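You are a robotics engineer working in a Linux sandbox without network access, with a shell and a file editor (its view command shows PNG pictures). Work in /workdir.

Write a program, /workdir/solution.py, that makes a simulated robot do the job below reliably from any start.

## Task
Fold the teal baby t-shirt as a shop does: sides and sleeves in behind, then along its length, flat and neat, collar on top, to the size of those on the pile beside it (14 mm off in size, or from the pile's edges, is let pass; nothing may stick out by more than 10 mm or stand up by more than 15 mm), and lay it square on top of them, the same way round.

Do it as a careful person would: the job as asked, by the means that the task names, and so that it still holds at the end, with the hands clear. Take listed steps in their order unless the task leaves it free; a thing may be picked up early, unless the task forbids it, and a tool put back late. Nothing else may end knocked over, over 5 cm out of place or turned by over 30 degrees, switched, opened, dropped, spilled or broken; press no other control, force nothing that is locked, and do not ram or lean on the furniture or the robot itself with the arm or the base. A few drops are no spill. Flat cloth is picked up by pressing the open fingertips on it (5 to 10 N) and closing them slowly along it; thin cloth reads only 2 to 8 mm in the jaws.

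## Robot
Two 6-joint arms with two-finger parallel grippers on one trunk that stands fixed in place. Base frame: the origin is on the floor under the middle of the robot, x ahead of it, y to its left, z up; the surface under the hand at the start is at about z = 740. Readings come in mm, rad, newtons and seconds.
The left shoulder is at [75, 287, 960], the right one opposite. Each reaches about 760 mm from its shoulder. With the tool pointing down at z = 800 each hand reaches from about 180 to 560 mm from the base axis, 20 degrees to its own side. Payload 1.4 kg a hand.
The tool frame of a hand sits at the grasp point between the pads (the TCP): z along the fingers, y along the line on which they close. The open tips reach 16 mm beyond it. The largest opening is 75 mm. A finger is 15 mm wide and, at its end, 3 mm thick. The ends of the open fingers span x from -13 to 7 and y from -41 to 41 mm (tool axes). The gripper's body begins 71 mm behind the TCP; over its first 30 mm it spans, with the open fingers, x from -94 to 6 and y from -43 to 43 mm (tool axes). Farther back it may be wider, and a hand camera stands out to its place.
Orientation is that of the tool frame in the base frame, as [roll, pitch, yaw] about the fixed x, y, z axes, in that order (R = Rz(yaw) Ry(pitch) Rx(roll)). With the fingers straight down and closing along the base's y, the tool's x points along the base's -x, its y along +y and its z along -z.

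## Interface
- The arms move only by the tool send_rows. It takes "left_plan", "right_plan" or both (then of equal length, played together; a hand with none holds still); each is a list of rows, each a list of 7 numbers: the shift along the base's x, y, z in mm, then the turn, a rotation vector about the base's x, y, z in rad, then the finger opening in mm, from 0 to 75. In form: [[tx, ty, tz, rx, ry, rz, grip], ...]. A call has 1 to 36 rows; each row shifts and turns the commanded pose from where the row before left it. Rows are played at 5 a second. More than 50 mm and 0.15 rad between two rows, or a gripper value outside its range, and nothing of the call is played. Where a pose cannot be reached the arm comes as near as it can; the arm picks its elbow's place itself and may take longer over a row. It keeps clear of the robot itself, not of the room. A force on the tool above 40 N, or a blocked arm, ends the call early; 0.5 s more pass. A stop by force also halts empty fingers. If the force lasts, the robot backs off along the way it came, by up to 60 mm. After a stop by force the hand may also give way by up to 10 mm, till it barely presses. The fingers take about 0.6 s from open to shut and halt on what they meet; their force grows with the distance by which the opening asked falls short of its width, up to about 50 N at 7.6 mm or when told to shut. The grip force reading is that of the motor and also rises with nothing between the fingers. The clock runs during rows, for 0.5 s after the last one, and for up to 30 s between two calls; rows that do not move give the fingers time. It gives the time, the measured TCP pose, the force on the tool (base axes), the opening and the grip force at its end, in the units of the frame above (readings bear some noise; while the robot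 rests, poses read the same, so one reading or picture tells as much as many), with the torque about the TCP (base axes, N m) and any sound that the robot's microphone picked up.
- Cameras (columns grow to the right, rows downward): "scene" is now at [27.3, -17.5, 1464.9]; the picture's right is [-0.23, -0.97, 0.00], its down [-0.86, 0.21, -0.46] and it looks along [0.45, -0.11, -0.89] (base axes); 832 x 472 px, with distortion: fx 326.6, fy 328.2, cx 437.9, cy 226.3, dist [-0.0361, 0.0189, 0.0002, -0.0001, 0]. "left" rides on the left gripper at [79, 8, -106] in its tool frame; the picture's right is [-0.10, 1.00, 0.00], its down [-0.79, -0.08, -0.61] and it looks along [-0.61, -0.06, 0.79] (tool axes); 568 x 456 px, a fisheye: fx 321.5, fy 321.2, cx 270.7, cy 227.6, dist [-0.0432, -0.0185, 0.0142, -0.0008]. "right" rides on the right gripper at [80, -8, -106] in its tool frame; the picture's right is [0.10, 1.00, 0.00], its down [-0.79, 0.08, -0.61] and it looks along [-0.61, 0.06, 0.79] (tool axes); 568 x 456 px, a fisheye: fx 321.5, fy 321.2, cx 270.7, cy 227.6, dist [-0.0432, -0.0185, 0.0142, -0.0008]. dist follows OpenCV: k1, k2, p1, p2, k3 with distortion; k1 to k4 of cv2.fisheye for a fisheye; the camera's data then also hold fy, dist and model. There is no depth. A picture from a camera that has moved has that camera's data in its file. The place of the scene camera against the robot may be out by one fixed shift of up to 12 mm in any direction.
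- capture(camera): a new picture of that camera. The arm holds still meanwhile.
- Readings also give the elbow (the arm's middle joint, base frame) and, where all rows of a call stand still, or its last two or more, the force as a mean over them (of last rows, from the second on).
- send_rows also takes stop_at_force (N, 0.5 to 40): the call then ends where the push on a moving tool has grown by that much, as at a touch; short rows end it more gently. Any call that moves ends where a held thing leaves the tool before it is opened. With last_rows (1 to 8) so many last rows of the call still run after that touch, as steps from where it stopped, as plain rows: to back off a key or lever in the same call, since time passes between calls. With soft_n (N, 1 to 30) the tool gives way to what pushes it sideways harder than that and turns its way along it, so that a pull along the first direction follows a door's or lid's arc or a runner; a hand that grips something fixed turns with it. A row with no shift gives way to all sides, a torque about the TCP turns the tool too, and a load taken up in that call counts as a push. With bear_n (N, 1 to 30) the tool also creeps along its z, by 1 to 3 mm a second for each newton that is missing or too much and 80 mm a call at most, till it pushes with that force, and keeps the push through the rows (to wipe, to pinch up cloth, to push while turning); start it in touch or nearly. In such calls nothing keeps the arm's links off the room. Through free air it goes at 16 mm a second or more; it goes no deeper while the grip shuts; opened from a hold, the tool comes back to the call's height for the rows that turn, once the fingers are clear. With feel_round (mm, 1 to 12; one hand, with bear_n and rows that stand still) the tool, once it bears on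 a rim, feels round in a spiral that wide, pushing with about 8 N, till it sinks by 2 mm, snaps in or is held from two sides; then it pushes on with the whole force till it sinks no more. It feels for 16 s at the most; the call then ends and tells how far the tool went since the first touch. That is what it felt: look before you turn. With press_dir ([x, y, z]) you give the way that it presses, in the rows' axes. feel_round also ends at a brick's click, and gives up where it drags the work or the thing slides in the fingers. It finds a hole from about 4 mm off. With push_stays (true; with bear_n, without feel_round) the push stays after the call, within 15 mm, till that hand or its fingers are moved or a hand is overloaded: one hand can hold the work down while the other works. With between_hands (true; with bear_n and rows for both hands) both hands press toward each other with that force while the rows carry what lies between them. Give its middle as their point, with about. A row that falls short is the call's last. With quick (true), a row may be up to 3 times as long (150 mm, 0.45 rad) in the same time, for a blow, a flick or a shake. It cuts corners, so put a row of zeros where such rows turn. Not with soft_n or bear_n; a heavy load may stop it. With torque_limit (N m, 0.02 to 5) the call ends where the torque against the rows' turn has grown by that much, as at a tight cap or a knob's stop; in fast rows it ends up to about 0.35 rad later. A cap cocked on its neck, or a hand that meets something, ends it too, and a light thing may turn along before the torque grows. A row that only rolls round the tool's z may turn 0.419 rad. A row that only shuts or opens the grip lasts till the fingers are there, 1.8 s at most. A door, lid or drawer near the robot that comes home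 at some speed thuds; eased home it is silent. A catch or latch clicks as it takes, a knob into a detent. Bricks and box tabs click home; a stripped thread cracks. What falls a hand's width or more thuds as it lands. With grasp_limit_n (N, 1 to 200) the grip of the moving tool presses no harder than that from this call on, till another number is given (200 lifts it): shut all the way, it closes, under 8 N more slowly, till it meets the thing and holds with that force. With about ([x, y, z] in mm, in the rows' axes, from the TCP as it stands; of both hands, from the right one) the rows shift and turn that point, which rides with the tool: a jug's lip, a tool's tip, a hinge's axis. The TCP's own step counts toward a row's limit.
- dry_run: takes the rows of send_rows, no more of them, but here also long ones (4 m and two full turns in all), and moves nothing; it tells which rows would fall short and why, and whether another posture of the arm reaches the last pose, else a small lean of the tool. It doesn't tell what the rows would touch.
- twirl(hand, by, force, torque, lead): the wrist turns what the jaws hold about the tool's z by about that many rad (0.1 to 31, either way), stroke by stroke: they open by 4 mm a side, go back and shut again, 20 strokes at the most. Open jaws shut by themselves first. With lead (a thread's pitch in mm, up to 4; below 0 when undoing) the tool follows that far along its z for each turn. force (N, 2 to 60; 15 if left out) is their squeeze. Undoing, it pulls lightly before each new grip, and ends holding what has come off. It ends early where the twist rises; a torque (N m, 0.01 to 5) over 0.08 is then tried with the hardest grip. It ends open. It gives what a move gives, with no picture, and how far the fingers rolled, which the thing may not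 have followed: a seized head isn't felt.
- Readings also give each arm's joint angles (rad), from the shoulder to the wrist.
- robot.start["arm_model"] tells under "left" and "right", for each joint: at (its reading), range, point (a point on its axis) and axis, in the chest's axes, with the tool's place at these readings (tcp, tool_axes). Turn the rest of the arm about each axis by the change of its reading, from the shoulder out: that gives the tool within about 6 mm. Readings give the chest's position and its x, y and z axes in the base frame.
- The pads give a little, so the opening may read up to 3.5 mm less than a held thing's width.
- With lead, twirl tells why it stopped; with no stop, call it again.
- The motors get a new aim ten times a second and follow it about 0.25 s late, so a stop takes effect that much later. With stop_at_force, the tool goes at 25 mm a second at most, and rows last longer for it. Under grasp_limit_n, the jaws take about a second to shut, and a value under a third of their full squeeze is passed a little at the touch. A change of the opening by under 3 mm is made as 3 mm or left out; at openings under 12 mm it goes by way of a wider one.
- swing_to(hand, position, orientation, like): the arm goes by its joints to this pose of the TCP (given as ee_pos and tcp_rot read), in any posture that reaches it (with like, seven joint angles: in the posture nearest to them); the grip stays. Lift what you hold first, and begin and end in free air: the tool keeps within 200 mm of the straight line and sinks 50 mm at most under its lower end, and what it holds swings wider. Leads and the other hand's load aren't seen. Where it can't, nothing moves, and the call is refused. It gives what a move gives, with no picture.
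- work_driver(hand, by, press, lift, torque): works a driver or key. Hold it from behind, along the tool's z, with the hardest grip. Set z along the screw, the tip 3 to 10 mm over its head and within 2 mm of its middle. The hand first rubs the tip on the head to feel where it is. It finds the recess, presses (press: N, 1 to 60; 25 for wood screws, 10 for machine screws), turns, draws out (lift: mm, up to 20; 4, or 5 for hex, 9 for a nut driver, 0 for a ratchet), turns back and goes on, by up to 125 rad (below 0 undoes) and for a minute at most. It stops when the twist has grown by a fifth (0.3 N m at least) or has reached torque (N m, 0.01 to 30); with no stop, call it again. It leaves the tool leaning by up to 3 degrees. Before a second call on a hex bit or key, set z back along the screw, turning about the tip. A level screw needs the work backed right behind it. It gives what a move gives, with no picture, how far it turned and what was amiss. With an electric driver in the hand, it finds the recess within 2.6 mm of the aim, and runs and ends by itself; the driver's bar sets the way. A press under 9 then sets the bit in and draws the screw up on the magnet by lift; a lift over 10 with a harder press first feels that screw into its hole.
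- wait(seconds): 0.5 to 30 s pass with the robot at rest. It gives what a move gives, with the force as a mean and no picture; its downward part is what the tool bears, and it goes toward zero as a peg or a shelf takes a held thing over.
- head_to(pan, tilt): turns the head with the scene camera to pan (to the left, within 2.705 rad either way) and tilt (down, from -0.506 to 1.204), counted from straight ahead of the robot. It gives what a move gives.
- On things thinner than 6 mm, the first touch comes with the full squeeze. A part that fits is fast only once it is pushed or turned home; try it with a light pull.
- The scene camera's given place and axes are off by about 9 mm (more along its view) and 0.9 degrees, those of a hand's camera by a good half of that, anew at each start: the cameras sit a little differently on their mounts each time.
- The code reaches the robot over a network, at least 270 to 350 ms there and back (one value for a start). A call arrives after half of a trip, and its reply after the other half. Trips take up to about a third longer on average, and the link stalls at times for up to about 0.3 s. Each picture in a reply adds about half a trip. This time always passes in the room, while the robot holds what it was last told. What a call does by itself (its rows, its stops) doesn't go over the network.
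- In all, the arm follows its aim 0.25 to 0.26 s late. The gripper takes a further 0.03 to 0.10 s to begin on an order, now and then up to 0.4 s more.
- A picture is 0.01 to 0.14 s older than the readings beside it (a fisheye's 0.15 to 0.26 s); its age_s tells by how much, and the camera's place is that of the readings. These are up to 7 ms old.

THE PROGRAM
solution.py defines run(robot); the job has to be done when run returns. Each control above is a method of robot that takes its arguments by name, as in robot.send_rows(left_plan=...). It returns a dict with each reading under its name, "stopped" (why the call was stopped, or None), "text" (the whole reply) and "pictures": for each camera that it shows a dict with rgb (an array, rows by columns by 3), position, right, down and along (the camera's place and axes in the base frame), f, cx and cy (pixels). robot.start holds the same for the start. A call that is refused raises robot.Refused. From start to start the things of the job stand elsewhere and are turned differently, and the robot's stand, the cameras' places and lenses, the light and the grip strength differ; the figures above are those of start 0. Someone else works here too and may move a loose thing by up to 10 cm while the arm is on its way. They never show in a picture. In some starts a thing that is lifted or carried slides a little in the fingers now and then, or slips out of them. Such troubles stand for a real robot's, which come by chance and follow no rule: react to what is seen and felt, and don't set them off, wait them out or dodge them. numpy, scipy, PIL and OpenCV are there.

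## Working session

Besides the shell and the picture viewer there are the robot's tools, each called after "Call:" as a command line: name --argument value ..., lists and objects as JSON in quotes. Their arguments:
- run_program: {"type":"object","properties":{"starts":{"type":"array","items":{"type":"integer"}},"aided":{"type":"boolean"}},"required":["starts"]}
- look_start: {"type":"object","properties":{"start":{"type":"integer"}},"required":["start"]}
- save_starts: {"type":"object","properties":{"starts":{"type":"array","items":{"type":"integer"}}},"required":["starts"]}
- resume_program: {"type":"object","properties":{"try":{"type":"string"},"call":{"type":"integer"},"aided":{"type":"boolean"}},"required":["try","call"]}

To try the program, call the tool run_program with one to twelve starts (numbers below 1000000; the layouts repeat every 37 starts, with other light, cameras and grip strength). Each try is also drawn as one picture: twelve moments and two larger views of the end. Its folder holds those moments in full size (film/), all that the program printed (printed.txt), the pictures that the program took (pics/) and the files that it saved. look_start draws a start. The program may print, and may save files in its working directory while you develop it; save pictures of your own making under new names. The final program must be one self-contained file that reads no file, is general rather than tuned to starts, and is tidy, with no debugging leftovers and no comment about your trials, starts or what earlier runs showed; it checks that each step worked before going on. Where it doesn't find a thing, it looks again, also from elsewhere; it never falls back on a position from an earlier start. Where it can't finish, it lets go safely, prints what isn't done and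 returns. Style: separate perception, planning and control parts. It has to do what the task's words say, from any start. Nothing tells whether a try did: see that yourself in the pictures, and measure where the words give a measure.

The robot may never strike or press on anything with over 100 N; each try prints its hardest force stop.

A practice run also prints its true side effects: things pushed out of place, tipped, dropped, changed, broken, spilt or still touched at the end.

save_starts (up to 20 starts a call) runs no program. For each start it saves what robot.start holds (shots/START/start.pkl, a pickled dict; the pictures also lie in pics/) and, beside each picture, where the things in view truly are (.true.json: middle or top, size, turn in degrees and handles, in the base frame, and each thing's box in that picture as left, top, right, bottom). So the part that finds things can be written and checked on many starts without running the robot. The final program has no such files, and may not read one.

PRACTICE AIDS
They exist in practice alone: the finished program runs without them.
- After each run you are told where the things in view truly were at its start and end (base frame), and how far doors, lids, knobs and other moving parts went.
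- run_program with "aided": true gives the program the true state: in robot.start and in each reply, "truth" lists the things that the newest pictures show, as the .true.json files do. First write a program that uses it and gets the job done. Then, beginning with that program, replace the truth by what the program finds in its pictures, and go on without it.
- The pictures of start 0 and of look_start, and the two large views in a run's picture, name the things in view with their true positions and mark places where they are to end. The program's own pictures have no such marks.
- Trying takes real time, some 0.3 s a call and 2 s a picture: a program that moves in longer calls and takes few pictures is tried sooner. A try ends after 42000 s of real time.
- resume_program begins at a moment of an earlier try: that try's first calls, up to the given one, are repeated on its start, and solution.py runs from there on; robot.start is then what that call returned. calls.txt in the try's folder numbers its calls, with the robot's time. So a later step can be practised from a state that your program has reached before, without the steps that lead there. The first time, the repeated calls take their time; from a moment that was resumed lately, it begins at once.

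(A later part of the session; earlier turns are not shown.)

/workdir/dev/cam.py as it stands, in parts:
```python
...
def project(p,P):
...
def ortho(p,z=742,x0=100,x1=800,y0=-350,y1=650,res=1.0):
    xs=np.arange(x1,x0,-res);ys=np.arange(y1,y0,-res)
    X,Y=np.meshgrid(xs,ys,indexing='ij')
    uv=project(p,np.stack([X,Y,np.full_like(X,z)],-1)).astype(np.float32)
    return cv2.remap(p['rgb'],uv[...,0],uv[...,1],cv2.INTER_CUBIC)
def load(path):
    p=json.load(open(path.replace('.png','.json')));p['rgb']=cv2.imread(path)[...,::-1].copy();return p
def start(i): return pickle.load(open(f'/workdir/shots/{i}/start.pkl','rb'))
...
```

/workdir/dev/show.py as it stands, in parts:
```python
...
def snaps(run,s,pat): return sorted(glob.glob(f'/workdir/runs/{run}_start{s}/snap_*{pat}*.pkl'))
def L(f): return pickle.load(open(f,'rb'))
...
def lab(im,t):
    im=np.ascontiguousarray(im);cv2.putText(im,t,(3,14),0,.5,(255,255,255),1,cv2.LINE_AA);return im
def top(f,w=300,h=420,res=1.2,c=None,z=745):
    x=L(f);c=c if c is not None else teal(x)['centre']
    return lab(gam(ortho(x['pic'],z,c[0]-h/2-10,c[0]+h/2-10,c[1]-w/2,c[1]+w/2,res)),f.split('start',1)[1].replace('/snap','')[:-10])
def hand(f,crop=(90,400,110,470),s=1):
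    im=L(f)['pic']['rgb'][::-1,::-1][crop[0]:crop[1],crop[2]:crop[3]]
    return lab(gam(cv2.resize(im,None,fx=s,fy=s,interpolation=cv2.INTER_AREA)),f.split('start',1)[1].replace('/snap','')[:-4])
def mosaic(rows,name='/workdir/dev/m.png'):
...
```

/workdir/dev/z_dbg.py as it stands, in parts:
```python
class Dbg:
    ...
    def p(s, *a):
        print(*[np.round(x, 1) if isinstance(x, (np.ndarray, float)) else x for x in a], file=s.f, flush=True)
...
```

View /workdir/dev/m.png

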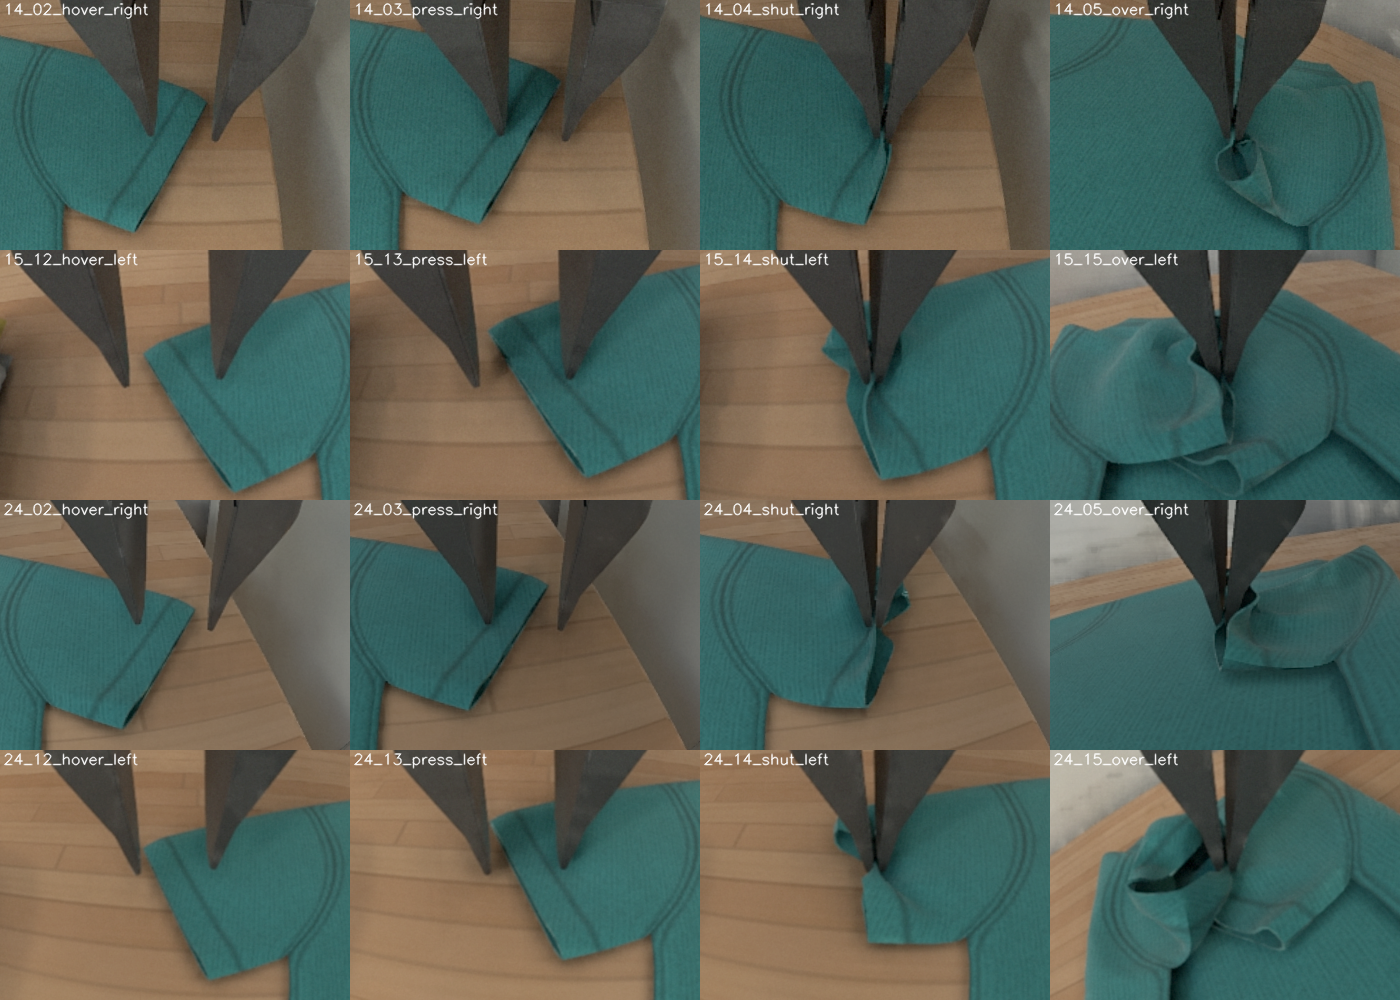

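```bash
cd /workdir; ls; ls dev runs; cat dev/mk.sh; cat dev/a_geom.py; cat dev/c_kin.py
```

```text
__pycache__
dev
pics
runs
shots
solution.py
start0
dev:
a_geom.py
c_kin.py
cam.py
e_ctl.py
fake.py
fitcol.py
fitcol2.py
kin.py
m.png
mk.sh
show.py
summ.py
t.py
x_exp.py
x_probe.py
z_dbg.py

runs:
002_start1
004_start0
005_start28
005_start36
006_start0
006_start14
006_start15
006_start33
007_start0
007_start12
007_start13
007_start14
007_start15
007_start24
007_start25
007_start36
#!/bin/bash
cd /workdir/dev; cat "$@" > ../solution.py; python3 -m py_compile ../solution.py && echo built; date
import time
import cv2
import numpy as np
from scipy.optimize import least_squares
from scipy.spatial.transform import Rotation

HANDS = ("left", "right")
SIDE = {"left": 1.0, "right": -1.0}
UP = np.array([0.0, 0.0, 1.0])
TABLE_Z = 740.0
TIP = np.array([2.0, 0.0, 16.0])
DEG = np.pi / 180
FINGERS_DOWN = np.diag([-1.0, 1.0, -1.0])


def other(hand):
    return "right" if hand == "left" else "left"


def unit(v):
    return np.asarray(v, float) / max(np.linalg.norm(v), 1e-9)


def heading(angle):
    return np.array([np.cos(angle), np.sin(angle)])


def at_height(xy, height):
    return np.array([xy[0], xy[1], TABLE_Z + height])


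def tool_axes(angles):
    """angles: yaw, lean, tilt. Fingers down, leant forward about the closing line, tilted left, then turned."""
    turns = np.asarray(angles, float)[..., [1, 2, 0]] * [-1, 1, 1]
    return Rotation.from_euler("yxz", turns).as_matrix() @ FINGERS_DOWN


def tool_angles(axes):
    return Rotation.from_matrix(axes @ FINGERS_DOWN).as_euler("yxz")[[2, 0, 1]] * [1, -1, 1]


def turn_between(a, b):
    return Rotation.from_matrix(b @ a.T).as_rotvec()


class Frame:
    """A place and heading on the table: u runs toward the collar, v to the left."""

    def __init__(self, origin, angle):
        self.origin, self.angle = np.array(origin[:2], float), float(angle)
        self.u, self.v = heading(angle), heading(angle + np.pi / 2)

    def world(self, uv):
        uv = np.asarray(uv, float)
        return self.origin + uv[..., :1] * self.u + uv[..., 1:2] * self.v

    def local(self, xy):
        d = np.asarray(xy, float)[..., :2] - self.origin
        return np.stack([d @ self.u, d @ self.v], -1)


class Pose:
    """The point between the fingertips, the tool's angles and the opening."""

    def __init__(self, tip, angles, grip):
        self.tip, self.angles, self.grip = np.array(tip, float), np.array(angles, float), float(grip)
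        self.axes = tool_axes(self.angles)

    @property
    def tcp(self):
        return self.tip - self.axes @ TIP

    def moved(self, shift=(0, 0, 0), grip=None):
        return Pose(self.tip + shift, self.angles, self.grip if grip is None else grip)

    def toward(self, goal, share):
        return Pose(*(a + share * (b - a) for a, b in
                      ((self.tip, goal.tip), (self.angles, goal.angles), (self.grip, goal.grip))))


SHOULDER = {"left": np.array([60.0, 300.0, 960.0]), "right": np.array([60.0, -300.0, 960.0])}
UPPER_ARM, FOREARM = 264.0, 252.3
HAND_BALLS = np.array([(93, 0, -122, 20), (40, 0, -120, 12), (-45, 0, -141, 36), (-11, 25, -71, 30),
                       (-11, -25, -71, 30), (-73, 30, -79, 26), (-73, -30, -79, 26),
                       (-8, 0, -33, 29), (3, 0, 5, 12)], float)
RADII = np.concatenate([[38, 38, 38, 55, 40, 34, 34, 34, 42, 42], HAND_BALLS[:, 3]])


def dot(a, b):
    return (a * b).sum(-1, keepdims=True)


def units(v):
    return v / np.maximum(np.linalg.norm(v, axis=-1, keepdims=True), 1e-9)


def posture(hand, tips, axes):
    """For many poses: how far the arm is from its joints' limits, and the centres of balls that fill it."""
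    x, y, z = axes[:, :, 0], axes[:, :, 1], axes[:, :, 2]
    tcp = tips - axes @ TIP
    knuckle = tcp - 44 * x - 169.9 * z
    out = units((knuckle - SHOULDER[hand]) * [1, 1, 0])
    across = np.cross(UP, out)
    link = units(z - dot(z, across) * across)
    wrist, shoulder = knuckle - 70.4 * link, SHOULDER[hand] + 20 * out

    def slope(v):
        return np.arctan2(v[:, 2:], dot(v, out))

    span = np.linalg.norm(wrist - shoulder, axis=1, keepdims=True)
    rise = slope(wrist - shoulder) + np.arccos(
        np.clip((UPPER_ARM ** 2 + span ** 2 - FOREARM ** 2) / (2 * UPPER_ARM * span), -1, 1))
    elbow = shoulder + UPPER_ARM * (np.cos(rise) * out + np.sin(rise) * UP)
    pitch = slope(wrist - elbow) - slope(link) - 0.24
    level = units(across - dot(across, z) * z)
    roll = np.arctan2(dot(np.cross(y, level), z), dot(level, y))
    slack = np.hstack([508 - span, span - 110, 200 * (1.52 - abs(pitch)), 200 * (2.02 - abs(roll)),
                       200 * (1.4 - abs(np.arcsin(np.clip(dot(z, across), -1, 1))))]).min(1)
    bulge = np.cross(units(wrist - elbow), across)
    balls = [shoulder + s * (elbow - shoulder) for s in (0.25, 0.5, 0.75, 1)]
    balls += [elbow + s * (wrist - elbow) + b * bulge for s, b in ((0.28, 40), (0.48, 25), (0.65, 15), (0.83, 10))]
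    on_hand = tcp[:, None] + np.einsum("nij,kj->nki", axes, HAND_BALLS[:, :3])
    return slack, np.concatenate([np.stack(balls + [wrist, knuckle], 1), on_hand], 1)


class Room:
    """What the arms keep clear of: the robot's own shelf, the table, the wall and the cupboard on the right."""

    def __init__(self, near, far, right):
        self.near, self.far, self.right = near, far, right

    def clearance(self, hand, balls):
        x, y, z = np.moveaxis(balls, -1, 0)
        cupboard = np.hypot(np.maximum(self.near + 155 - x, 0), np.maximum(y - self.right + 50, 0))
        furniture = (np.minimum(cupboard, self.far + 5 - x) - RADII).min(1) - 12
        table = (z - TABLE_Z - RADII)[:, :-2].min(1) - 12
        beyond = np.stack([x - 157, abs(y) - 430, abs(z - 830) - 32])
        shelf = np.linalg.norm(np.maximum(beyond, 0), axis=0) + np.minimum(beyond.max(0), 0)
        foot = np.hypot(np.hypot(x - 60, y - SHOULDER[hand][1]), np.maximum(z - 1000, 0)) - 54
        body = (np.minimum(shelf, foot) - RADII)[:, 8:].min(1)
        folded = np.linalg.norm(balls[:, 10:, None] - balls[:, None, :3], axis=3) - RADII[10:, None] - RADII[:3]
        return [furniture, table, body, folded.min((1, 2)) - 5]

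    def spare(self, poses):
        """poses: hand -> (tips, angles). The room to spare in mm, a row for each kind of limit."""
        arms = {hand: posture(hand, tips, tool_axes(angles)) for hand, (tips, angles) in poses.items()}
        spare = [row for hand, (slack, balls) in arms.items() for row in [slack] + self.clearance(hand, balls)]
        if len(arms) == 2:
            apart = np.linalg.norm(arms["left"][1][:, 3:, None] - arms["right"][1][:, None, 3:], axis=3)
            apart = apart - RADII[3:, None] - RADII[3:]
            spare += [apart[:, :7].min((1, 2)) - 26, apart[:, :, :7].min((1, 2)) - 26,
                      apart[:, 7:, 7:].min((1, 2)) - 10]
        return np.array(spare)

    def least_spare(self, paths):
        count = max(len(p) for p in paths.values())
        padded = {h: p + p[-1:] * (count - len(p)) for h, p in paths.items()}
        return self.spare({h: (np.array([q.tip for q in p]), np.array([q.angles for q in p]))
                           for h, p in padded.items()}).min()


class Move:
    """A hand's wished way from one pose to another, and how freely the planner may depart from it."""

    def __init__(self, start, goal, arch=0.0, free_start=(0, 0, 0), free_goal=(0, 0, 0), roam=0.0, way=None):
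        self.start, self.goal, self.roam = start, goal, roam
        self.freedom = np.array([free_start, free_goal, (0.3, 0.25, 0.25)], float)
        self.way = arch_way(start.tip, goal.tip, arch) if way is None else np.array(way, float)

    def at(self, t, x):
        """Tips and angles at the shares t of the way, for each row of departures x."""
        t = np.asarray(t, float)
        length = np.concatenate([[0], np.cumsum(np.linalg.norm(np.diff(self.way, axis=0), axis=1) + 1e-6)])
        tips = np.stack([np.interp(t * length[-1], length, c) for c in self.way.T], -1)
        t = t[None, :, None]
        bump = 4 * t * (1 - t)
        first, last, middle = (self.freedom[k] * x[:, None, 3 * k:3 * k + 3] for k in range(3))
        angles = (1 - t) * (self.start.angles + first) + t * (self.goal.angles + last) + bump * middle
        shift = self.roam * x[:, None, 9:12]
        shift[..., 2] = np.maximum(shift[..., 2], 0)
        return tips + bump * shift, angles


def arch_way(start, goal, height):
    """The way of a held edge over its fold line: short of taut, so that the rest is not dragged along."""
    s = np.linspace(-1, 1, 81)[:, None]
    power = np.where(s < 0, 1.4, 1.6)
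    return start + (s + 1) / 2 * (goal - start) + height * (1 - abs(s) ** power) ** (1 / power) * UP


def minimise(residuals, size):
    """Damped Gauss-Newton from the wish itself and, if that stays tight, from the best of some samples."""
    def descend(x):
        for _ in range(14):
            r = residuals(np.vstack([x, x + 0.02 * np.eye(size)]))
            slope = (r[1:] - r[0]) / 0.02
            steps = np.array([np.linalg.solve(slope @ slope.T + damping * np.eye(size), -slope @ r[0])
                              for damping in (0, 3, 30, 300)])
            tries = x + np.vstack([steps, 0.4 * steps])
            costs = (residuals(tries) ** 2).sum(1)
            if costs.min() > 0.99 * (r[0] ** 2).sum() - 1e-3:
                return (r[0] ** 2).sum(), x
            x = tries[np.argmin(costs)]
        return costs.min(), x

    best = descend(np.zeros(size))
    if best[0] > 12:
        samples = np.random.default_rng(0).normal(size=(120, size))
        seeds = samples[np.argsort((residuals(samples) ** 2).sum(1))[:2]]
        best = min([best] + [descend(x) for x in seeds], key=lambda found: found[0])
    return best[1]


def plan_moves(room, moves, step=45.0, hover=0.0):
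    """Paths for hands that move together, each from its first pose to its last, at most step mm a row."""
    checks = np.linspace(0, 1, 15)

    def residuals(x):
        poses = {}
        for k, (hand, move) in enumerate(moves.items()):
            tips, angles = move.at(np.append(checks, [0, 1]), x[:, 12 * k:12 * k + 12])
            tips[:, -2:, 2] += hover
            poses[hand] = tips.reshape(-1, 3), angles.reshape(-1, 3)
        spare = room.spare(poses).T.reshape(len(x), -1)
        return np.hstack([x, np.minimum(spare - 8, 0) / 4])

    x = minimise(residuals, 12 * len(moves))
    for count in range(2, 100):
        t = np.linspace(0, 1, count + 1)
        t = 0.7 * t + 0.3 * (3 * t ** 2 - 2 * t ** 3)
        ways = [move.at(t, x[None, 12 * k:12 * k + 12]) for k, move in enumerate(moves.values())]
        if all(np.linalg.norm(np.diff(tips[0], axis=0), axis=1).max() <= step
               and np.linalg.norm(np.diff(angles[0], axis=0), axis=1).max() <= 0.135 for tips, angles in ways):
            break
    return {hand: [Pose(*pose, move.goal.grip) for pose in zip(tips[0], angles[0])]
            for (hand, move), (tips, angles) in zip(moves.items(), ways)}


def line(start, goal, step=45.0, least=1):
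    turn = np.linalg.norm(goal.angles - start.angles)
    count = max(least, int(np.ceil(max(np.linalg.norm(goal.tip - start.tip) / step, turn / 0.135))))
    return [start.toward(goal, (k + 1) / count) for k in range(count)]
```

```bash
cd /workdir; cat dev/e_ctl.py dev/z_dbg.py dev/x_exp.py; cat dev/cam.py dev/show.py dev/fake.py
```

```text
class Trouble(Exception):
    """A step did not go as planned."""


class Arms:
    """Plays paths of poses and keeps track of where the hands were told to be."""

    def __init__(self, robot):
        self.robot, self.reading = robot, robot.start
        self.aim = {h: self.pose(h) for h in HANDS}
        self.room = None

    def pose(self, hand):
        axes = Rotation.from_euler("xyz", self.reading[hand + "_tcp_rot"]).as_matrix()
        return Pose(self.reading[hand + "_ee_pos"] + axes @ TIP, tool_angles(axes), min(75.0, self.opening(hand)))

    def opening(self, hand):
        return float(self.reading[hand + "_opening"])

    def play(self, paths, **options):
        """True if all rows were played; otherwise the aims are set to where the hands are."""
        dense = {h: [self.aim[h]] for h in paths}
        for k in range(max(len(p) for p in paths.values())):
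            goals = {h: p[min(k, len(p) - 1)] for h, p in paths.items()}
            count = max(len(line(dense[h][-1], g, 47.0)) for h, g in goals.items())
            for h, g in goals.items():
                dense[h] += line(dense[h][-1], g, 47.0, count)
        rows = {h: [np.concatenate([b.tcp - a.tcp, turn_between(a.axes, b.axes), [np.clip(b.grip, 0, 75)]]).tolist()
                    for a, b in zip(p, p[1:])] for h, p in dense.items()}
        for first in range(0, len(dense[next(iter(paths))]) - 1, 36):
            self.reading = self.robot.send_rows(**{h + "_plan": r[first:first + 36] for h, r in rows.items()}, **options)
            for h, p in dense.items():
                self.aim[h] = p[min(first + 36, len(p) - 1)]
            DBG.call(self, dense, options)  # DEV
            if self.reading["stopped"] or "out of reach" in self.reading["text"]:
                for h in paths:
                    self.aim[h] = self.pose(h).moved(grip=self.aim[h].grip)
                return False
        return True

    def route(self, goals, starts=None):
        """Free paths to these poses; a hand without a goal is kept clear of."""
        starts = starts or self.aim
        moves = {h: Move(starts[h], goals[h], roam=45.0) for h in goals}
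        still = [h for h in HANDS if h not in goals]
        for h in still:
            moves[h] = Move(self.aim[h], self.aim[h])
            moves[h].freedom *= 0
        paths = plan_moves(self.room, moves)
        DBG.spare(self.room, paths)  # DEV
        return {h: paths[h][1:] for h in goals}


class Dbg:
    def __init__(s):
        s.f = open('log.txt', 'w'); s.t0 = time.time(); s.n = 0; s.t = 0; s.arms = None
    def p(s, *a):
        print(*[np.round(x, 1) if isinstance(x, (np.ndarray, float)) else x for x in a], file=s.f, flush=True)
    def call(s, arms, paths, options):
        r = arms.reading; s.arms = arms
        s.k = getattr(s, 'k', 0); out = '  t%.1f w%.0f n%d %s' % (r['time_s'], time.time() - s.t0, max(map(len, paths.values())), ','.join(options))
        for h in paths:
            m = arms.pose(h); a = arms.aim[h]
            out += ' |%s tip %s err %s r%s F %s op %.1f' % (h[0], m.tip.round(0), (m.tip - a.tip).round(1), (turn_between(a.axes, m.axes) / DEG).round(0), np.round(r[h + '_force']), arms.opening(h))
        print(out.replace('. ', ' ').replace('.]', ']').replace('  ', ' '), r['stopped'] or '', file=s.f, flush=True)
        extra = [l for l in r['text'].split('\n') if not l.startswith(('left', 'right', 'time', 'chest', 'head'))]
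        extra += [l for l in r['text'].split('\n') if 'reach' in l]
        if any(extra): s.p('     ', str(extra)[:400])
    def spare(s, room, paths):
        a = room.spare({h: (np.array([q.tip for q in p]), np.array([q.angles for q in p])) for h, p in paths.items()})
        i, j = np.unravel_index(a.argmin(), a.shape)
        names = [h[0] + n for h in paths for n in ('Reach', 'Furn', 'Table', 'Body', 'Fold')] + ['AA', 'AA', 'HH']
        if a.min() < 3: s.p('   route spare', round(a.min()), names[i], '%d/%d' % (j, a.shape[1]))
    def truth(s, r, tag=''):
        for t in r.get('truth', []):
            if 'teal' in t['name']:
                s.p('   TRUE', tag, str({k: v for k, v in t.items() if k not in ('name', 'box', 'corners')}).replace('.0', ''))
            if 'yellow' in t['name']:
                s.p('   TRUE pile', t['centre'], t['yaw'])
    def snap(s, robot, cam, tag, arms=None):
        r = robot.capture(camera=cam)
        s.keep(r, cam, tag, arms or s.arms)
        return r
    def keep(s, r, cam, tag, arms):
        import pickle
        s.n += 1
        with open('snap_%02d_%s_%s.pkl' % (s.n, tag, cam), 'wb') as f:
            pickle.dump(dict(pic=r['pictures'][cam], truth=r.get('truth'), reading={k: v for k, v in (arms.reading if arms else {}).items() if k not in ('pictures', 'text')}), f)


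DBG = Dbg()


PARK = {"left": Pose([265, 420, 965], [30 * DEG, 0, 0], 40), "right": Pose([230, -250, 965], [0, 8 * DEG, 0], 40)}


def must(ok):
    if not ok:
        raise Trouble('stopped')


def pinch(arms, spots, inward):
    paths = {h: [arms.aim[h].toward(p, .6), p] + [p] * 4 for h, p in spots.items()}
    must(arms.play(paths, bear_n=6, press_dir=[0, 0, -1]))
    for h in spots:
        DBG.snap(arms.robot, h, 'press')
    paths = {}
    for h, p in spots.items():
        d = np.append(inward[h], 0)
        paths[h] = [p.moved(d * p.grip / 2 * s * .8, p.grip * (1 - s)) for s in (.2, .4, .6, .8, 1)]
        paths[h] += [paths[h][-1].moved(d * .3)]
    must(arms.play(paths, bear_n=6, press_dir=[0, 0, -1]))
    for h in spots:
        arms.aim[h].tip[2] = arms.pose(h).tip[2] - 4.5
        DBG.snap(arms.robot, h, 'shut')


def fold(arms, jobs, F):
    """jobs: hand -> (held xy, goal xy, side, yaw wish, grip, end height, end tilt)"""
    moves = {}
    for a, (p, q, k, yaw, grip, hgt, tilt) in jobs.items():
        moves[a] = Move(Pose(at_height(p, 0), [yaw, 0, 0], 0), Pose(at_height(q, hgt), [F.angle, 0, k * tilt * DEG], 0), .9 * np.linalg.norm(p - q) / 2, (.25, .4, 0), (.4, .4, .4))
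    paths = plan_moves(arms.room, moves, 32, 50)
    DBG.p('fold spare', arms.room.least_spare(paths), {a: (np.round(p[0].angles / DEG), np.round(p[-1].angles / DEG)) for a, p in paths.items()})
    inward = {a: -jobs[a][2] * unit(paths[a][0].axes[:2, 1]) for a in jobs}
    P = {a: Pose(at_height(jobs[a][0] - inward[a] * (jobs[a][4] / 2 + 1.5), 3), paths[a][0].angles, jobs[a][4]) for a in jobs}
    goals = {a: P[a].moved([0, 0, 42]) if a in jobs else PARK[a] for a in HANDS}
    way = arms.route(goals)
    must(arms.play({a: way[a] + [P[a].moved([0, 0, 18]) if a in jobs else PARK[a]] for a in HANDS}))
    for a in jobs:
        DBG.snap(arms.robot, a, 'hover')
    pinch(arms, P, inward)
    paths = {a: [p.moved([0, 0, arms.pose(a).tip[2] - 742]) for p in paths[a][1:]] for a in jobs}
    must(arms.play(paths))
    for a in jobs:
        DBG.snap(arms.robot, a, 'over')
    out = {}
    for a in jobs:
        d = np.append(-jobs[a][2] * F.v, 0); Q = paths[a][-1]
        out[a] = [Q.moved(d * 1, 12), Q.moved(d * 4, 22), Q.moved(d * 10 + 3 * UP, 22), Q.moved(d * 14 + 15 * UP, 22), Q.moved(d * 4 + 45 * UP, 22)]
    way = arms.route({a: PARK[a] for a in jobs}, {a: out[a][-1] for a in jobs})
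    must(arms.play({a: out[a] + way[a] for a in jobs}))
    r = DBG.snap(arms.robot, 'scene', 'folded'); DBG.truth(r)
    return r


def run(robot):
    arms = Arms(robot)
    t = {x['name']: x for x in robot.start['truth']}
    s = t['teal baby t-shirt']; pv = t['larder left door']['pivot']; arms.room = Room(pv[0] - 165, pv[0] + 315, pv[1] + 56)
    mode, deep = {453: ('two', 14), 455: ('two', 22), 460: ('cuff', 14), 456: ('cuff', 22), 462: ('hem', 14), 466: ('hem', 22), 488: ('cuff', 18), 511: ('two', 18)}[int(s['centre'][0])]
    DBG.p(mode, deep)
    robot.head_to(pan=0.2, tilt=1.05)
    must(arms.play(arms.route(PARK)))
    r = DBG.snap(robot, 'scene', 'start')
    c = np.array(s['own_corners'])[:, :2]; o = (c[0] + c[1]) / 2; d = np.array(s['neck'][:2]) - o
    F = Frame(o, np.arctan2(d[1], d[0])); A = F.angle
    for h in ('right', 'left'):
        k = SIDE[h]; g = other(h)
        def job(what):
            now = np.array([x for x in r['truth'] if 'teal' in x['name']][0]['own_corners'])[:, :2]
            i = {('hem', 'right'): 0, ('hem', 'left'): 1, ('cuff', 'left'): 2, ('cuff', 'right'): 3}[what, h]
            uv = np.array([235 + .3 * deep, k * (194 - deep * .95)]) if what == 'cuff' else np.array([13, k * (134.5 - deep)])
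            return (F.world(uv) + now[i] - c[i], F.world([uv[0], k * (2 * 80 + 7) - uv[1]]), k, A + k * 15 * DEG, deep + 13) + ((18, 20) if what == 'cuff' else (14, 30))
        if mode == 'two':
            r = fold(arms, {h: job('cuff'), g: job('hem')}, F)
        else:
            r = fold(arms, {h: job(mode)}, F)
            r = fold(arms, {h: job('hem' if mode == 'cuff' else 'cuff')}, F)
import numpy as np, cv2, pickle, json
def project(p,P):
    P=np.asarray(P,float)
    d=P-np.asarray(p['position'])
    x=d@np.asarray(p['right']);y=d@np.asarray(p['down']);z=d@np.asarray(p['along'])
    k=p['dist']
    if p['model']=='fisheye':
        r=np.hypot(x,y);th=np.arctan2(r,z);t2=th*th
        s=th*(1+t2*(k[0]+t2*(k[1]+t2*(k[2]+t2*k[3]))))/np.maximum(r,1e-9)
        u,v=x*s,y*s
    else:
        z=np.maximum(z,1e-6);a,b=x/z,y/z;r2=a*a+b*b
        s=1+r2*(k[0]+r2*(k[1]+r2*k[4]))
        u=a*s+2*k[2]*a*b+k[3]*(r2+2*a*a);v=b*s+k[2]*(r2+2*b*b)+2*k[3]*a*b
    return np.stack([p['cx']+p['f']*u,p['cy']+p['fy']*v],-1)
def ortho(p,z=742,x0=100,x1=800,y0=-350,y1=650,res=1.0):
    xs=np.arange(x1,x0,-res);ys=np.arange(y1,y0,-res)
    X,Y=np.meshgrid(xs,ys,indexing='ij')
    uv=project(p,np.stack([X,Y,np.full_like(X,z)],-1)).astype(np.float32)
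    return cv2.remap(p['rgb'],uv[...,0],uv[...,1],cv2.INTER_CUBIC)
def load(path):
    p=json.load(open(path.replace('.png','.json')));p['rgb']=cv2.imread(path)[...,::-1].copy();return p
def start(i): return pickle.load(open(f'/workdir/shots/{i}/start.pkl','rb'))
def save(n,im): cv2.imwrite(n,np.ascontiguousarray(im[...,::-1]))
"""show.py RUN PATTERN [starts] : mosaics of snapshots"""
import sys,glob
from cam import *
def snaps(run,s,pat): return sorted(glob.glob(f'/workdir/runs/{run}_start{s}/snap_*{pat}*.pkl'))
def L(f): return pickle.load(open(f,'rb'))
def teal(x):
    for t in x.get('truth') or []:
        if 'teal' in t['name']: return t
def gam(im,g=.75): return (255*(im/255.)**g).astype(np.uint8)
def lab(im,t):
    im=np.ascontiguousarray(im);cv2.putText(im,t,(3,14),0,.5,(255,255,255),1,cv2.LINE_AA);return im
def top(f,w=300,h=420,res=1.2,c=None,z=745):
    x=L(f);c=c if c is not None else teal(x)['centre']
    return lab(gam(ortho(x['pic'],z,c[0]-h/2-10,c[0]+h/2-10,c[1]-w/2,c[1]+w/2,res)),f.split('start',1)[1].replace('/snap','')[:-10])
def hand(f,crop=(90,400,110,470),s=1):
    im=L(f)['pic']['rgb'][::-1,::-1][crop[0]:crop[1],crop[2]:crop[3]]
    return lab(gam(cv2.resize(im,None,fx=s,fy=s,interpolation=cv2.INTER_AREA)),f.split('start',1)[1].replace('/snap','')[:-4])
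def mosaic(rows,name='/workdir/dev/m.png'):
    H=[max(i.shape[0] for i in r) for r in rows if r];rows=[r for r in rows if r];W=max(sum(i.shape[1] for i in r) for r in rows)
    M=np.zeros((sum(H),W,3),np.uint8);y=0
    for r,h in zip(rows,H):
        x=0
        for i in r: M[y:y+i.shape[0],x:x+i.shape[1]]=i;x+=i.shape[1]
        y+=h
    save(name,M)
"""Kinematic stand-in for the robot: checks row limits and that the program runs through."""
import numpy as np, pickle, json, sys, os
from scipy.spatial.transform import Rotation as Rot
class Refused(Exception): pass
class Fake:
    Refused=Refused
    def __init__(s,i):
        s.start=pickle.load(open(f'/workdir/shots/{i}/start.pkl','rb'))
        s.start['truth']=json.load(open(f'/workdir/shots/{i}/pics/000_scene.true.json'))['things']
        s.r=dict(s.start); s.t=0
        s.p={h:np.array(s.r[h+'_ee_pos']) for h in('left','right')};s.R={h:Rot.from_euler('xyz',s.r[h+'_tcp_rot']) for h in s.p};s.g={h:75 for h in s.p}
    def out(s):
        r=dict(s.r);r['time_s']=s.t;r['text']=''
        for h in s.p: r[h+'_ee_pos']=s.p[h].copy();r[h+'_tcp_rot']=s.R[h].as_euler('xyz');r[h+'_opening']=max(s.g[h],3.5)
        return r
    def send_rows(s,left_plan=None,right_plan=None,**k):
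        n=0;q=3 if k.get('quick') else 1
        if left_plan and right_plan: assert len(left_plan)==len(right_plan)
        for h,pl in(('left',left_plan),('right',right_plan)):
            if pl is None: continue
            n=len(pl);assert 1<=n<=36
            for r in pl:
                roll=np.linalg.norm(np.cross(r[3:6],s.R[h].as_matrix()[:,2]))<1e-3 and np.linalg.norm(r[:3])<1e-3
                assert np.linalg.norm(r[:3])<=50*q and np.linalg.norm(r[3:6])<=(.419 if roll and q==1 else .15*q) and 0<=r[6]<=75,(h,r)
                s.p[h]=s.p[h]+r[:3];s.R[h]=Rot.from_rotvec(r[3:6])*s.R[h];s.g[h]=r[6]
        s.t+=n*.2+.85;return s.out()
    def head_to(s,**k): s.t+=1.5;return s.out()
    def wait(s,seconds): s.t+=seconds;return s.out()
    def capture(s,camera): s.t+=.4;return dict(pictures={camera:s.start['pictures'][camera]},truth=s.start['truth'],stopped=None,text='')
if __name__=='__main__':
    os.makedirs('/tmp/fk',exist_ok=True);os.chdir('/tmp/fk')
    for i in sys.argv[1:]:
        g={};exec(open('/workdir/solution.py').read(),g);g['run'](Fake(int(i)))
```

```bash
cd /workdir/dev; ls ../runs/007_start14; cat > t.py <<'E'
from show import *
rows=[[],[]]
for i,s in enumerate([0,13,14,15,24,25]):
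    f=snaps('007',s,'folded')
    if f: rows[i//3].append(top(f[-1],res=.9))
mosaic(rows)
E
python3 t.py; cat ../shots/0/pics/000_scene.true.json | python3 -c "
import json,sys
d=json.load(sys.stdin)
for t in d['things']: print(t)
print({k:v for k,v in d.items() if k!='things'})"
```

```text
calls.txt
film
film.png
log.txt
pics
printed.txt
snap_01_start_scene.pkl
snap_02_hover_right.pkl
snap_03_press_right.pkl
snap_04_shut_right.pkl
snap_05_over_right.pkl
snap_06_folded_scene.pkl
snap_07_hover_right.pkl
snap_08_press_right.pkl
snap_09_shut_right.pkl
snap_10_over_right.pkl
snap_11_folded_scene.pkl
snap_12_hover_left.pkl
snap_13_press_left.pkl
snap_14_shut_left.pkl
snap_15_over_left.pkl
snap_16_folded_scene.pkl
snap_17_hover_left.pkl
snap_18_press_left.pkl
snap_19_shut_left.pkl
snap_20_over_left.pkl
snap_21_folded_scene.pkl
solution.py
{'name': 'teal baby t-shirt', 'centre': [453.0, -36.0, 742.0], 'corners': [[268.0, -168.0, 742.0], [537.0, -247.0, 743.0], [544.0, 171.0, 743.0], [273.0, 101.0, 745.0]], 'top_z': 749.0, 'own_corners': [[268.0, -168.0, 742.0], [273.0, 101.0, 745.0], [544.0, 171.0, 743.0], [537.0, -247.0, 743.0]], 'lies_open': 1.0, 'neck': [613.0, -39.0, 742.0], 'box': [341, 154, 483, 289]}
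{'name': 'larder left door', 'centre': [398.0, -525.0, 998.0], 'handles': [[355.0, -645.0, 1050.0]], 'moves': 'turns', 'axis': [0.0, 0.0, -1.0], 'pivot': [391.0, -374.0, 0.0], 'now': 0.0, 'shut_open': [0.0, 98.0], 'box': [502, -30, 864, 281]}
{'name': 'folded yellow baby t-shirt', 'centre': [490.0, 307.0, 770.0], 'size': [163.0, 178.0, 20.0], 'yaw': -97.0, 'tilt': 0, 'foot_top_z': [760.0, 780.0], 'box': [234, 192, 291, 253]}
{'name': 'folded white baby t-shirt', 'centre': [487.0, 304.0, 750.0], 'size': [163.0, 178.0, 20.0], 'yaw': -100.0, 'tilt': 0, 'foot_top_z': [738.0, 762.0], 'box': [234, 246, 293, 259]}
{'time_s': 0.0}
```

View /workdir/dev/m.png

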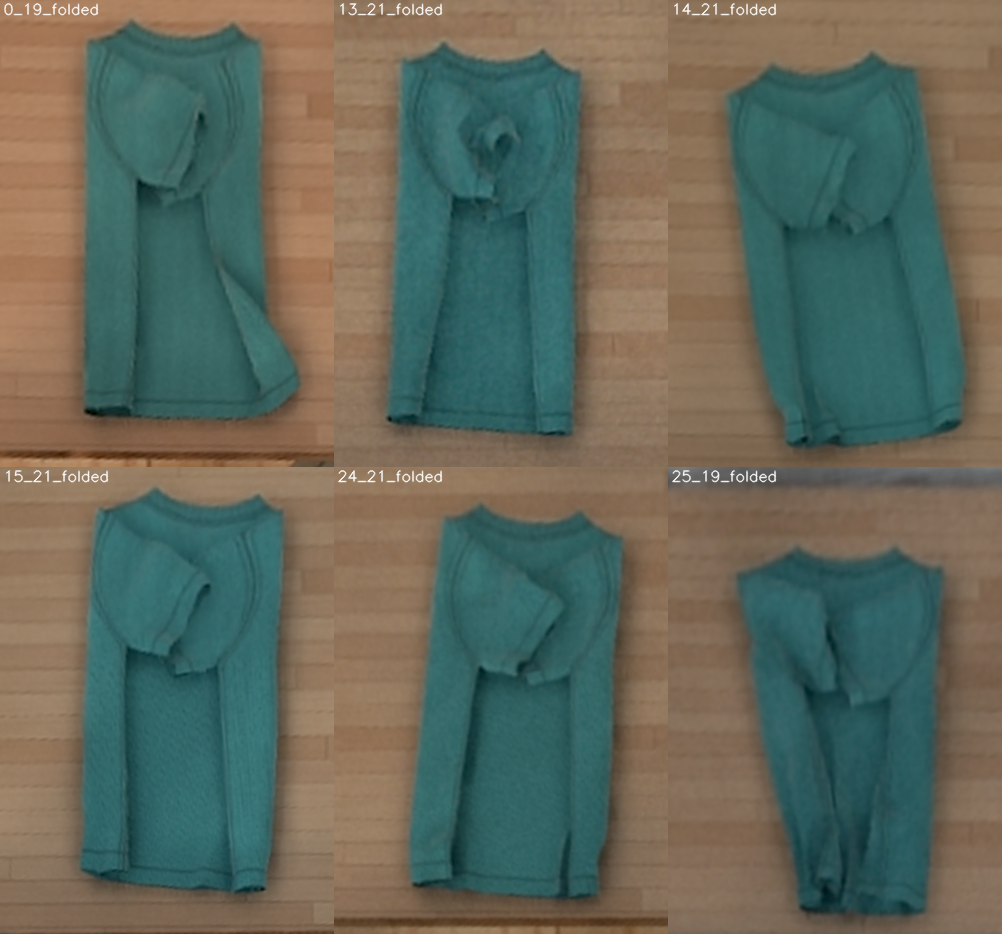

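View /workdir/start0/pics/000_scene.png

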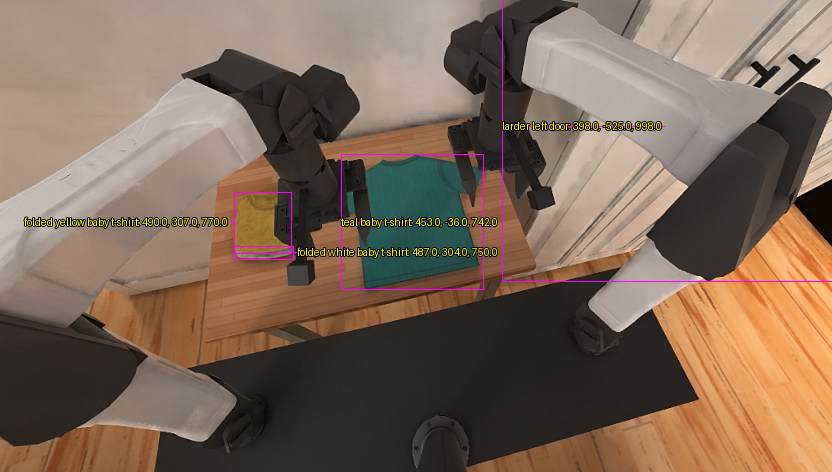

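```bash
cd /workdir/dev; cat > t.py <<'E'
from show import *
rows=[]
for ss in ([0,13,14],[24,25,12]):
    r=[]
    for s in ss:
        f=snaps('007',s,'hover')
        r.append(hand(f[0],(0,456,0,568),.75))
    rows.append(r)
mosaic(rows)
x=L(snaps('007',14,'hover')[0]);print({k:v for k,v in x['pic'].items() if k!='rgb'});print(x['reading'].keys())
E
python3 t.py
```

```text
{'position': array([ 451.4, -241.9,  880.7]), 'right': array([ 0.0383,  0.9993, -0.0095]), 'down': array([ 0.7521, -0.0226,  0.6586]), 'along': array([ 0.6579, -0.0324, -0.7525]), 'f': 321.5, 'cx': 270.7, 'cy': 227.6, 'fy': 321.2, 'dist': array([-0.0432, -0.0185,  0.0142, -0.0008]), 'model': 'fisheye', 'age_s': 0.202}
dict_keys(['stopped', 'time_s', 'left_ee_pos', 'left_tcp_rot', 'left_force', 'left_ft_torque', 'left_opening', 'left_gripper_force', 'left_joint angles', 'left_elbow', 'right_ee_pos', 'right_tcp_rot', 'right_force', 'right_ft_torque', 'right_opening', 'right_gripper_force', 'right_joint angles', 'right_elbow', "left joints allow a turn about the tool's z of", "right joints allow a turn about the tool's z of", 'chest position', 'chest axes', 'head pan, tilt', 'truth'])
```

View /workdir/dev/m.png

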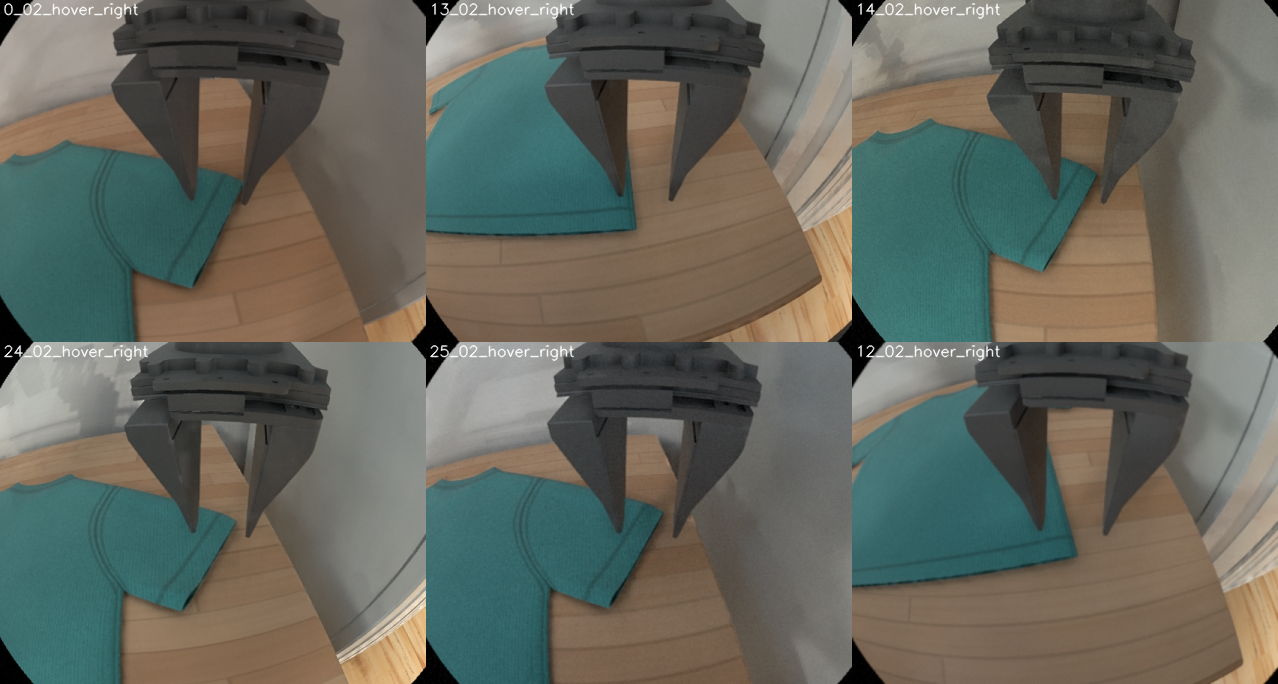

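```bash
cd /workdir/dev; cat > t.py <<'E'
from show import *
import glob
from scipy.spatial.transform import Rotation as Rot
np.set_printoptions(precision=2,suppress=True,linewidth=200)
# colour stats in scene start pictures
for i in range(0,37,3):
    s=start(i);p=s['pictures']['scene'];T={t['name']:t for t in json.load(open(f'/workdir/shots/{i}/pics/000_scene.true.json'))['things']}
    sh=T['teal baby t-shirt'];y=T.get('folded yellow baby t-shirt');pv=T.get('larder left door',{}).get('pivot',[0,0,0])
    def col(P):
        u=project(p,P).astype(int);return np.median(p['rgb'][u[1]-2:u[1]+3,u[0]-2:u[0]+3].reshape(-1,3),0).astype(int)
    c=np.array(sh['own_corners'])
    print(i,'teal',col(c[:2].mean(0)+[60,0,0]),'yel',col(np.array(y['centre'])+[-40,0,10]) if y else None,'wood',col(c[1]+[20,40,0]),'rel pivot',np.array(pv[:2])-sh['centre'][:2],'pile',np.array(y['centre'][:2])-sh['centre'][:2] if y else None)
ims=[]
for s in [0,12,13,14,15,24,25,36]:
    ims.append(lab(ortho(L(snaps('007',s,'start')[0])['pic'],742,100,850,-400,650,3),str(s)))
mosaic([ims[:4],ims[4:]])
E
python3 t.py
```

```text
0 teal [36 78 75] yel [145 111  43] wood [135  92  65] rel pivot [ -62. -338.] pile [ 37. 343.]
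3 teal [28 82 90] yel [137 119  54] wood [130 107  88] rel pivot [ -76. -331.] pile [-39. 332.]
6 teal [31 79 78] yel [147 123  52] wood [129  99  71] rel pivot [ -83. -315.] pile [ -6. 355.]
9 teal [26 66 61] yel [138 117  45] wood [39 38 34] rel pivot [ -71. -327.] pile [ 51. 349.]
12 teal [30 79 79] yel [132 113  48] wood [124  97  72] rel pivot [-125. -320.] pile [-117.  321.]
15 teal [29 78 79] yel [131 115  50] wood [122  98  75] rel pivot [ -65. -313.] pile [ 29. 348.]
18 teal [29 66 59] yel [138 104  37] wood [116  79  53] rel pivot [ -82. -319.] pile [-87. 381.]
21 teal [37 89 84] yel [146 121  46] wood [130  99  69] rel pivot [ -94. -321.] pile [-81. 381.]
24 teal [32 82 82] yel [24 23 21] wood [138 106  77] rel pivot [ -47. -326.] pile [-31. 367.]
27 teal [20 55 55] yel [92 79 31] wood [81 62 45] rel pivot [ -71. -321.] pile [-71. 340.]
30 teal [28 81 81] yel [125 111  49] wood [139 115  85] rel pivot [ -81. -313.] pile [ 27. 371.]
33 teal [22 59 56] yel [91 77 29] wood [81 61 42] rel pivot [ -66. -325.] pile [-81. 347.]
36 teal [38 91 86] yel [172 145  59] wood [148 113  79] rel pivot [-114. -322.] pile [-25. 337.]
```

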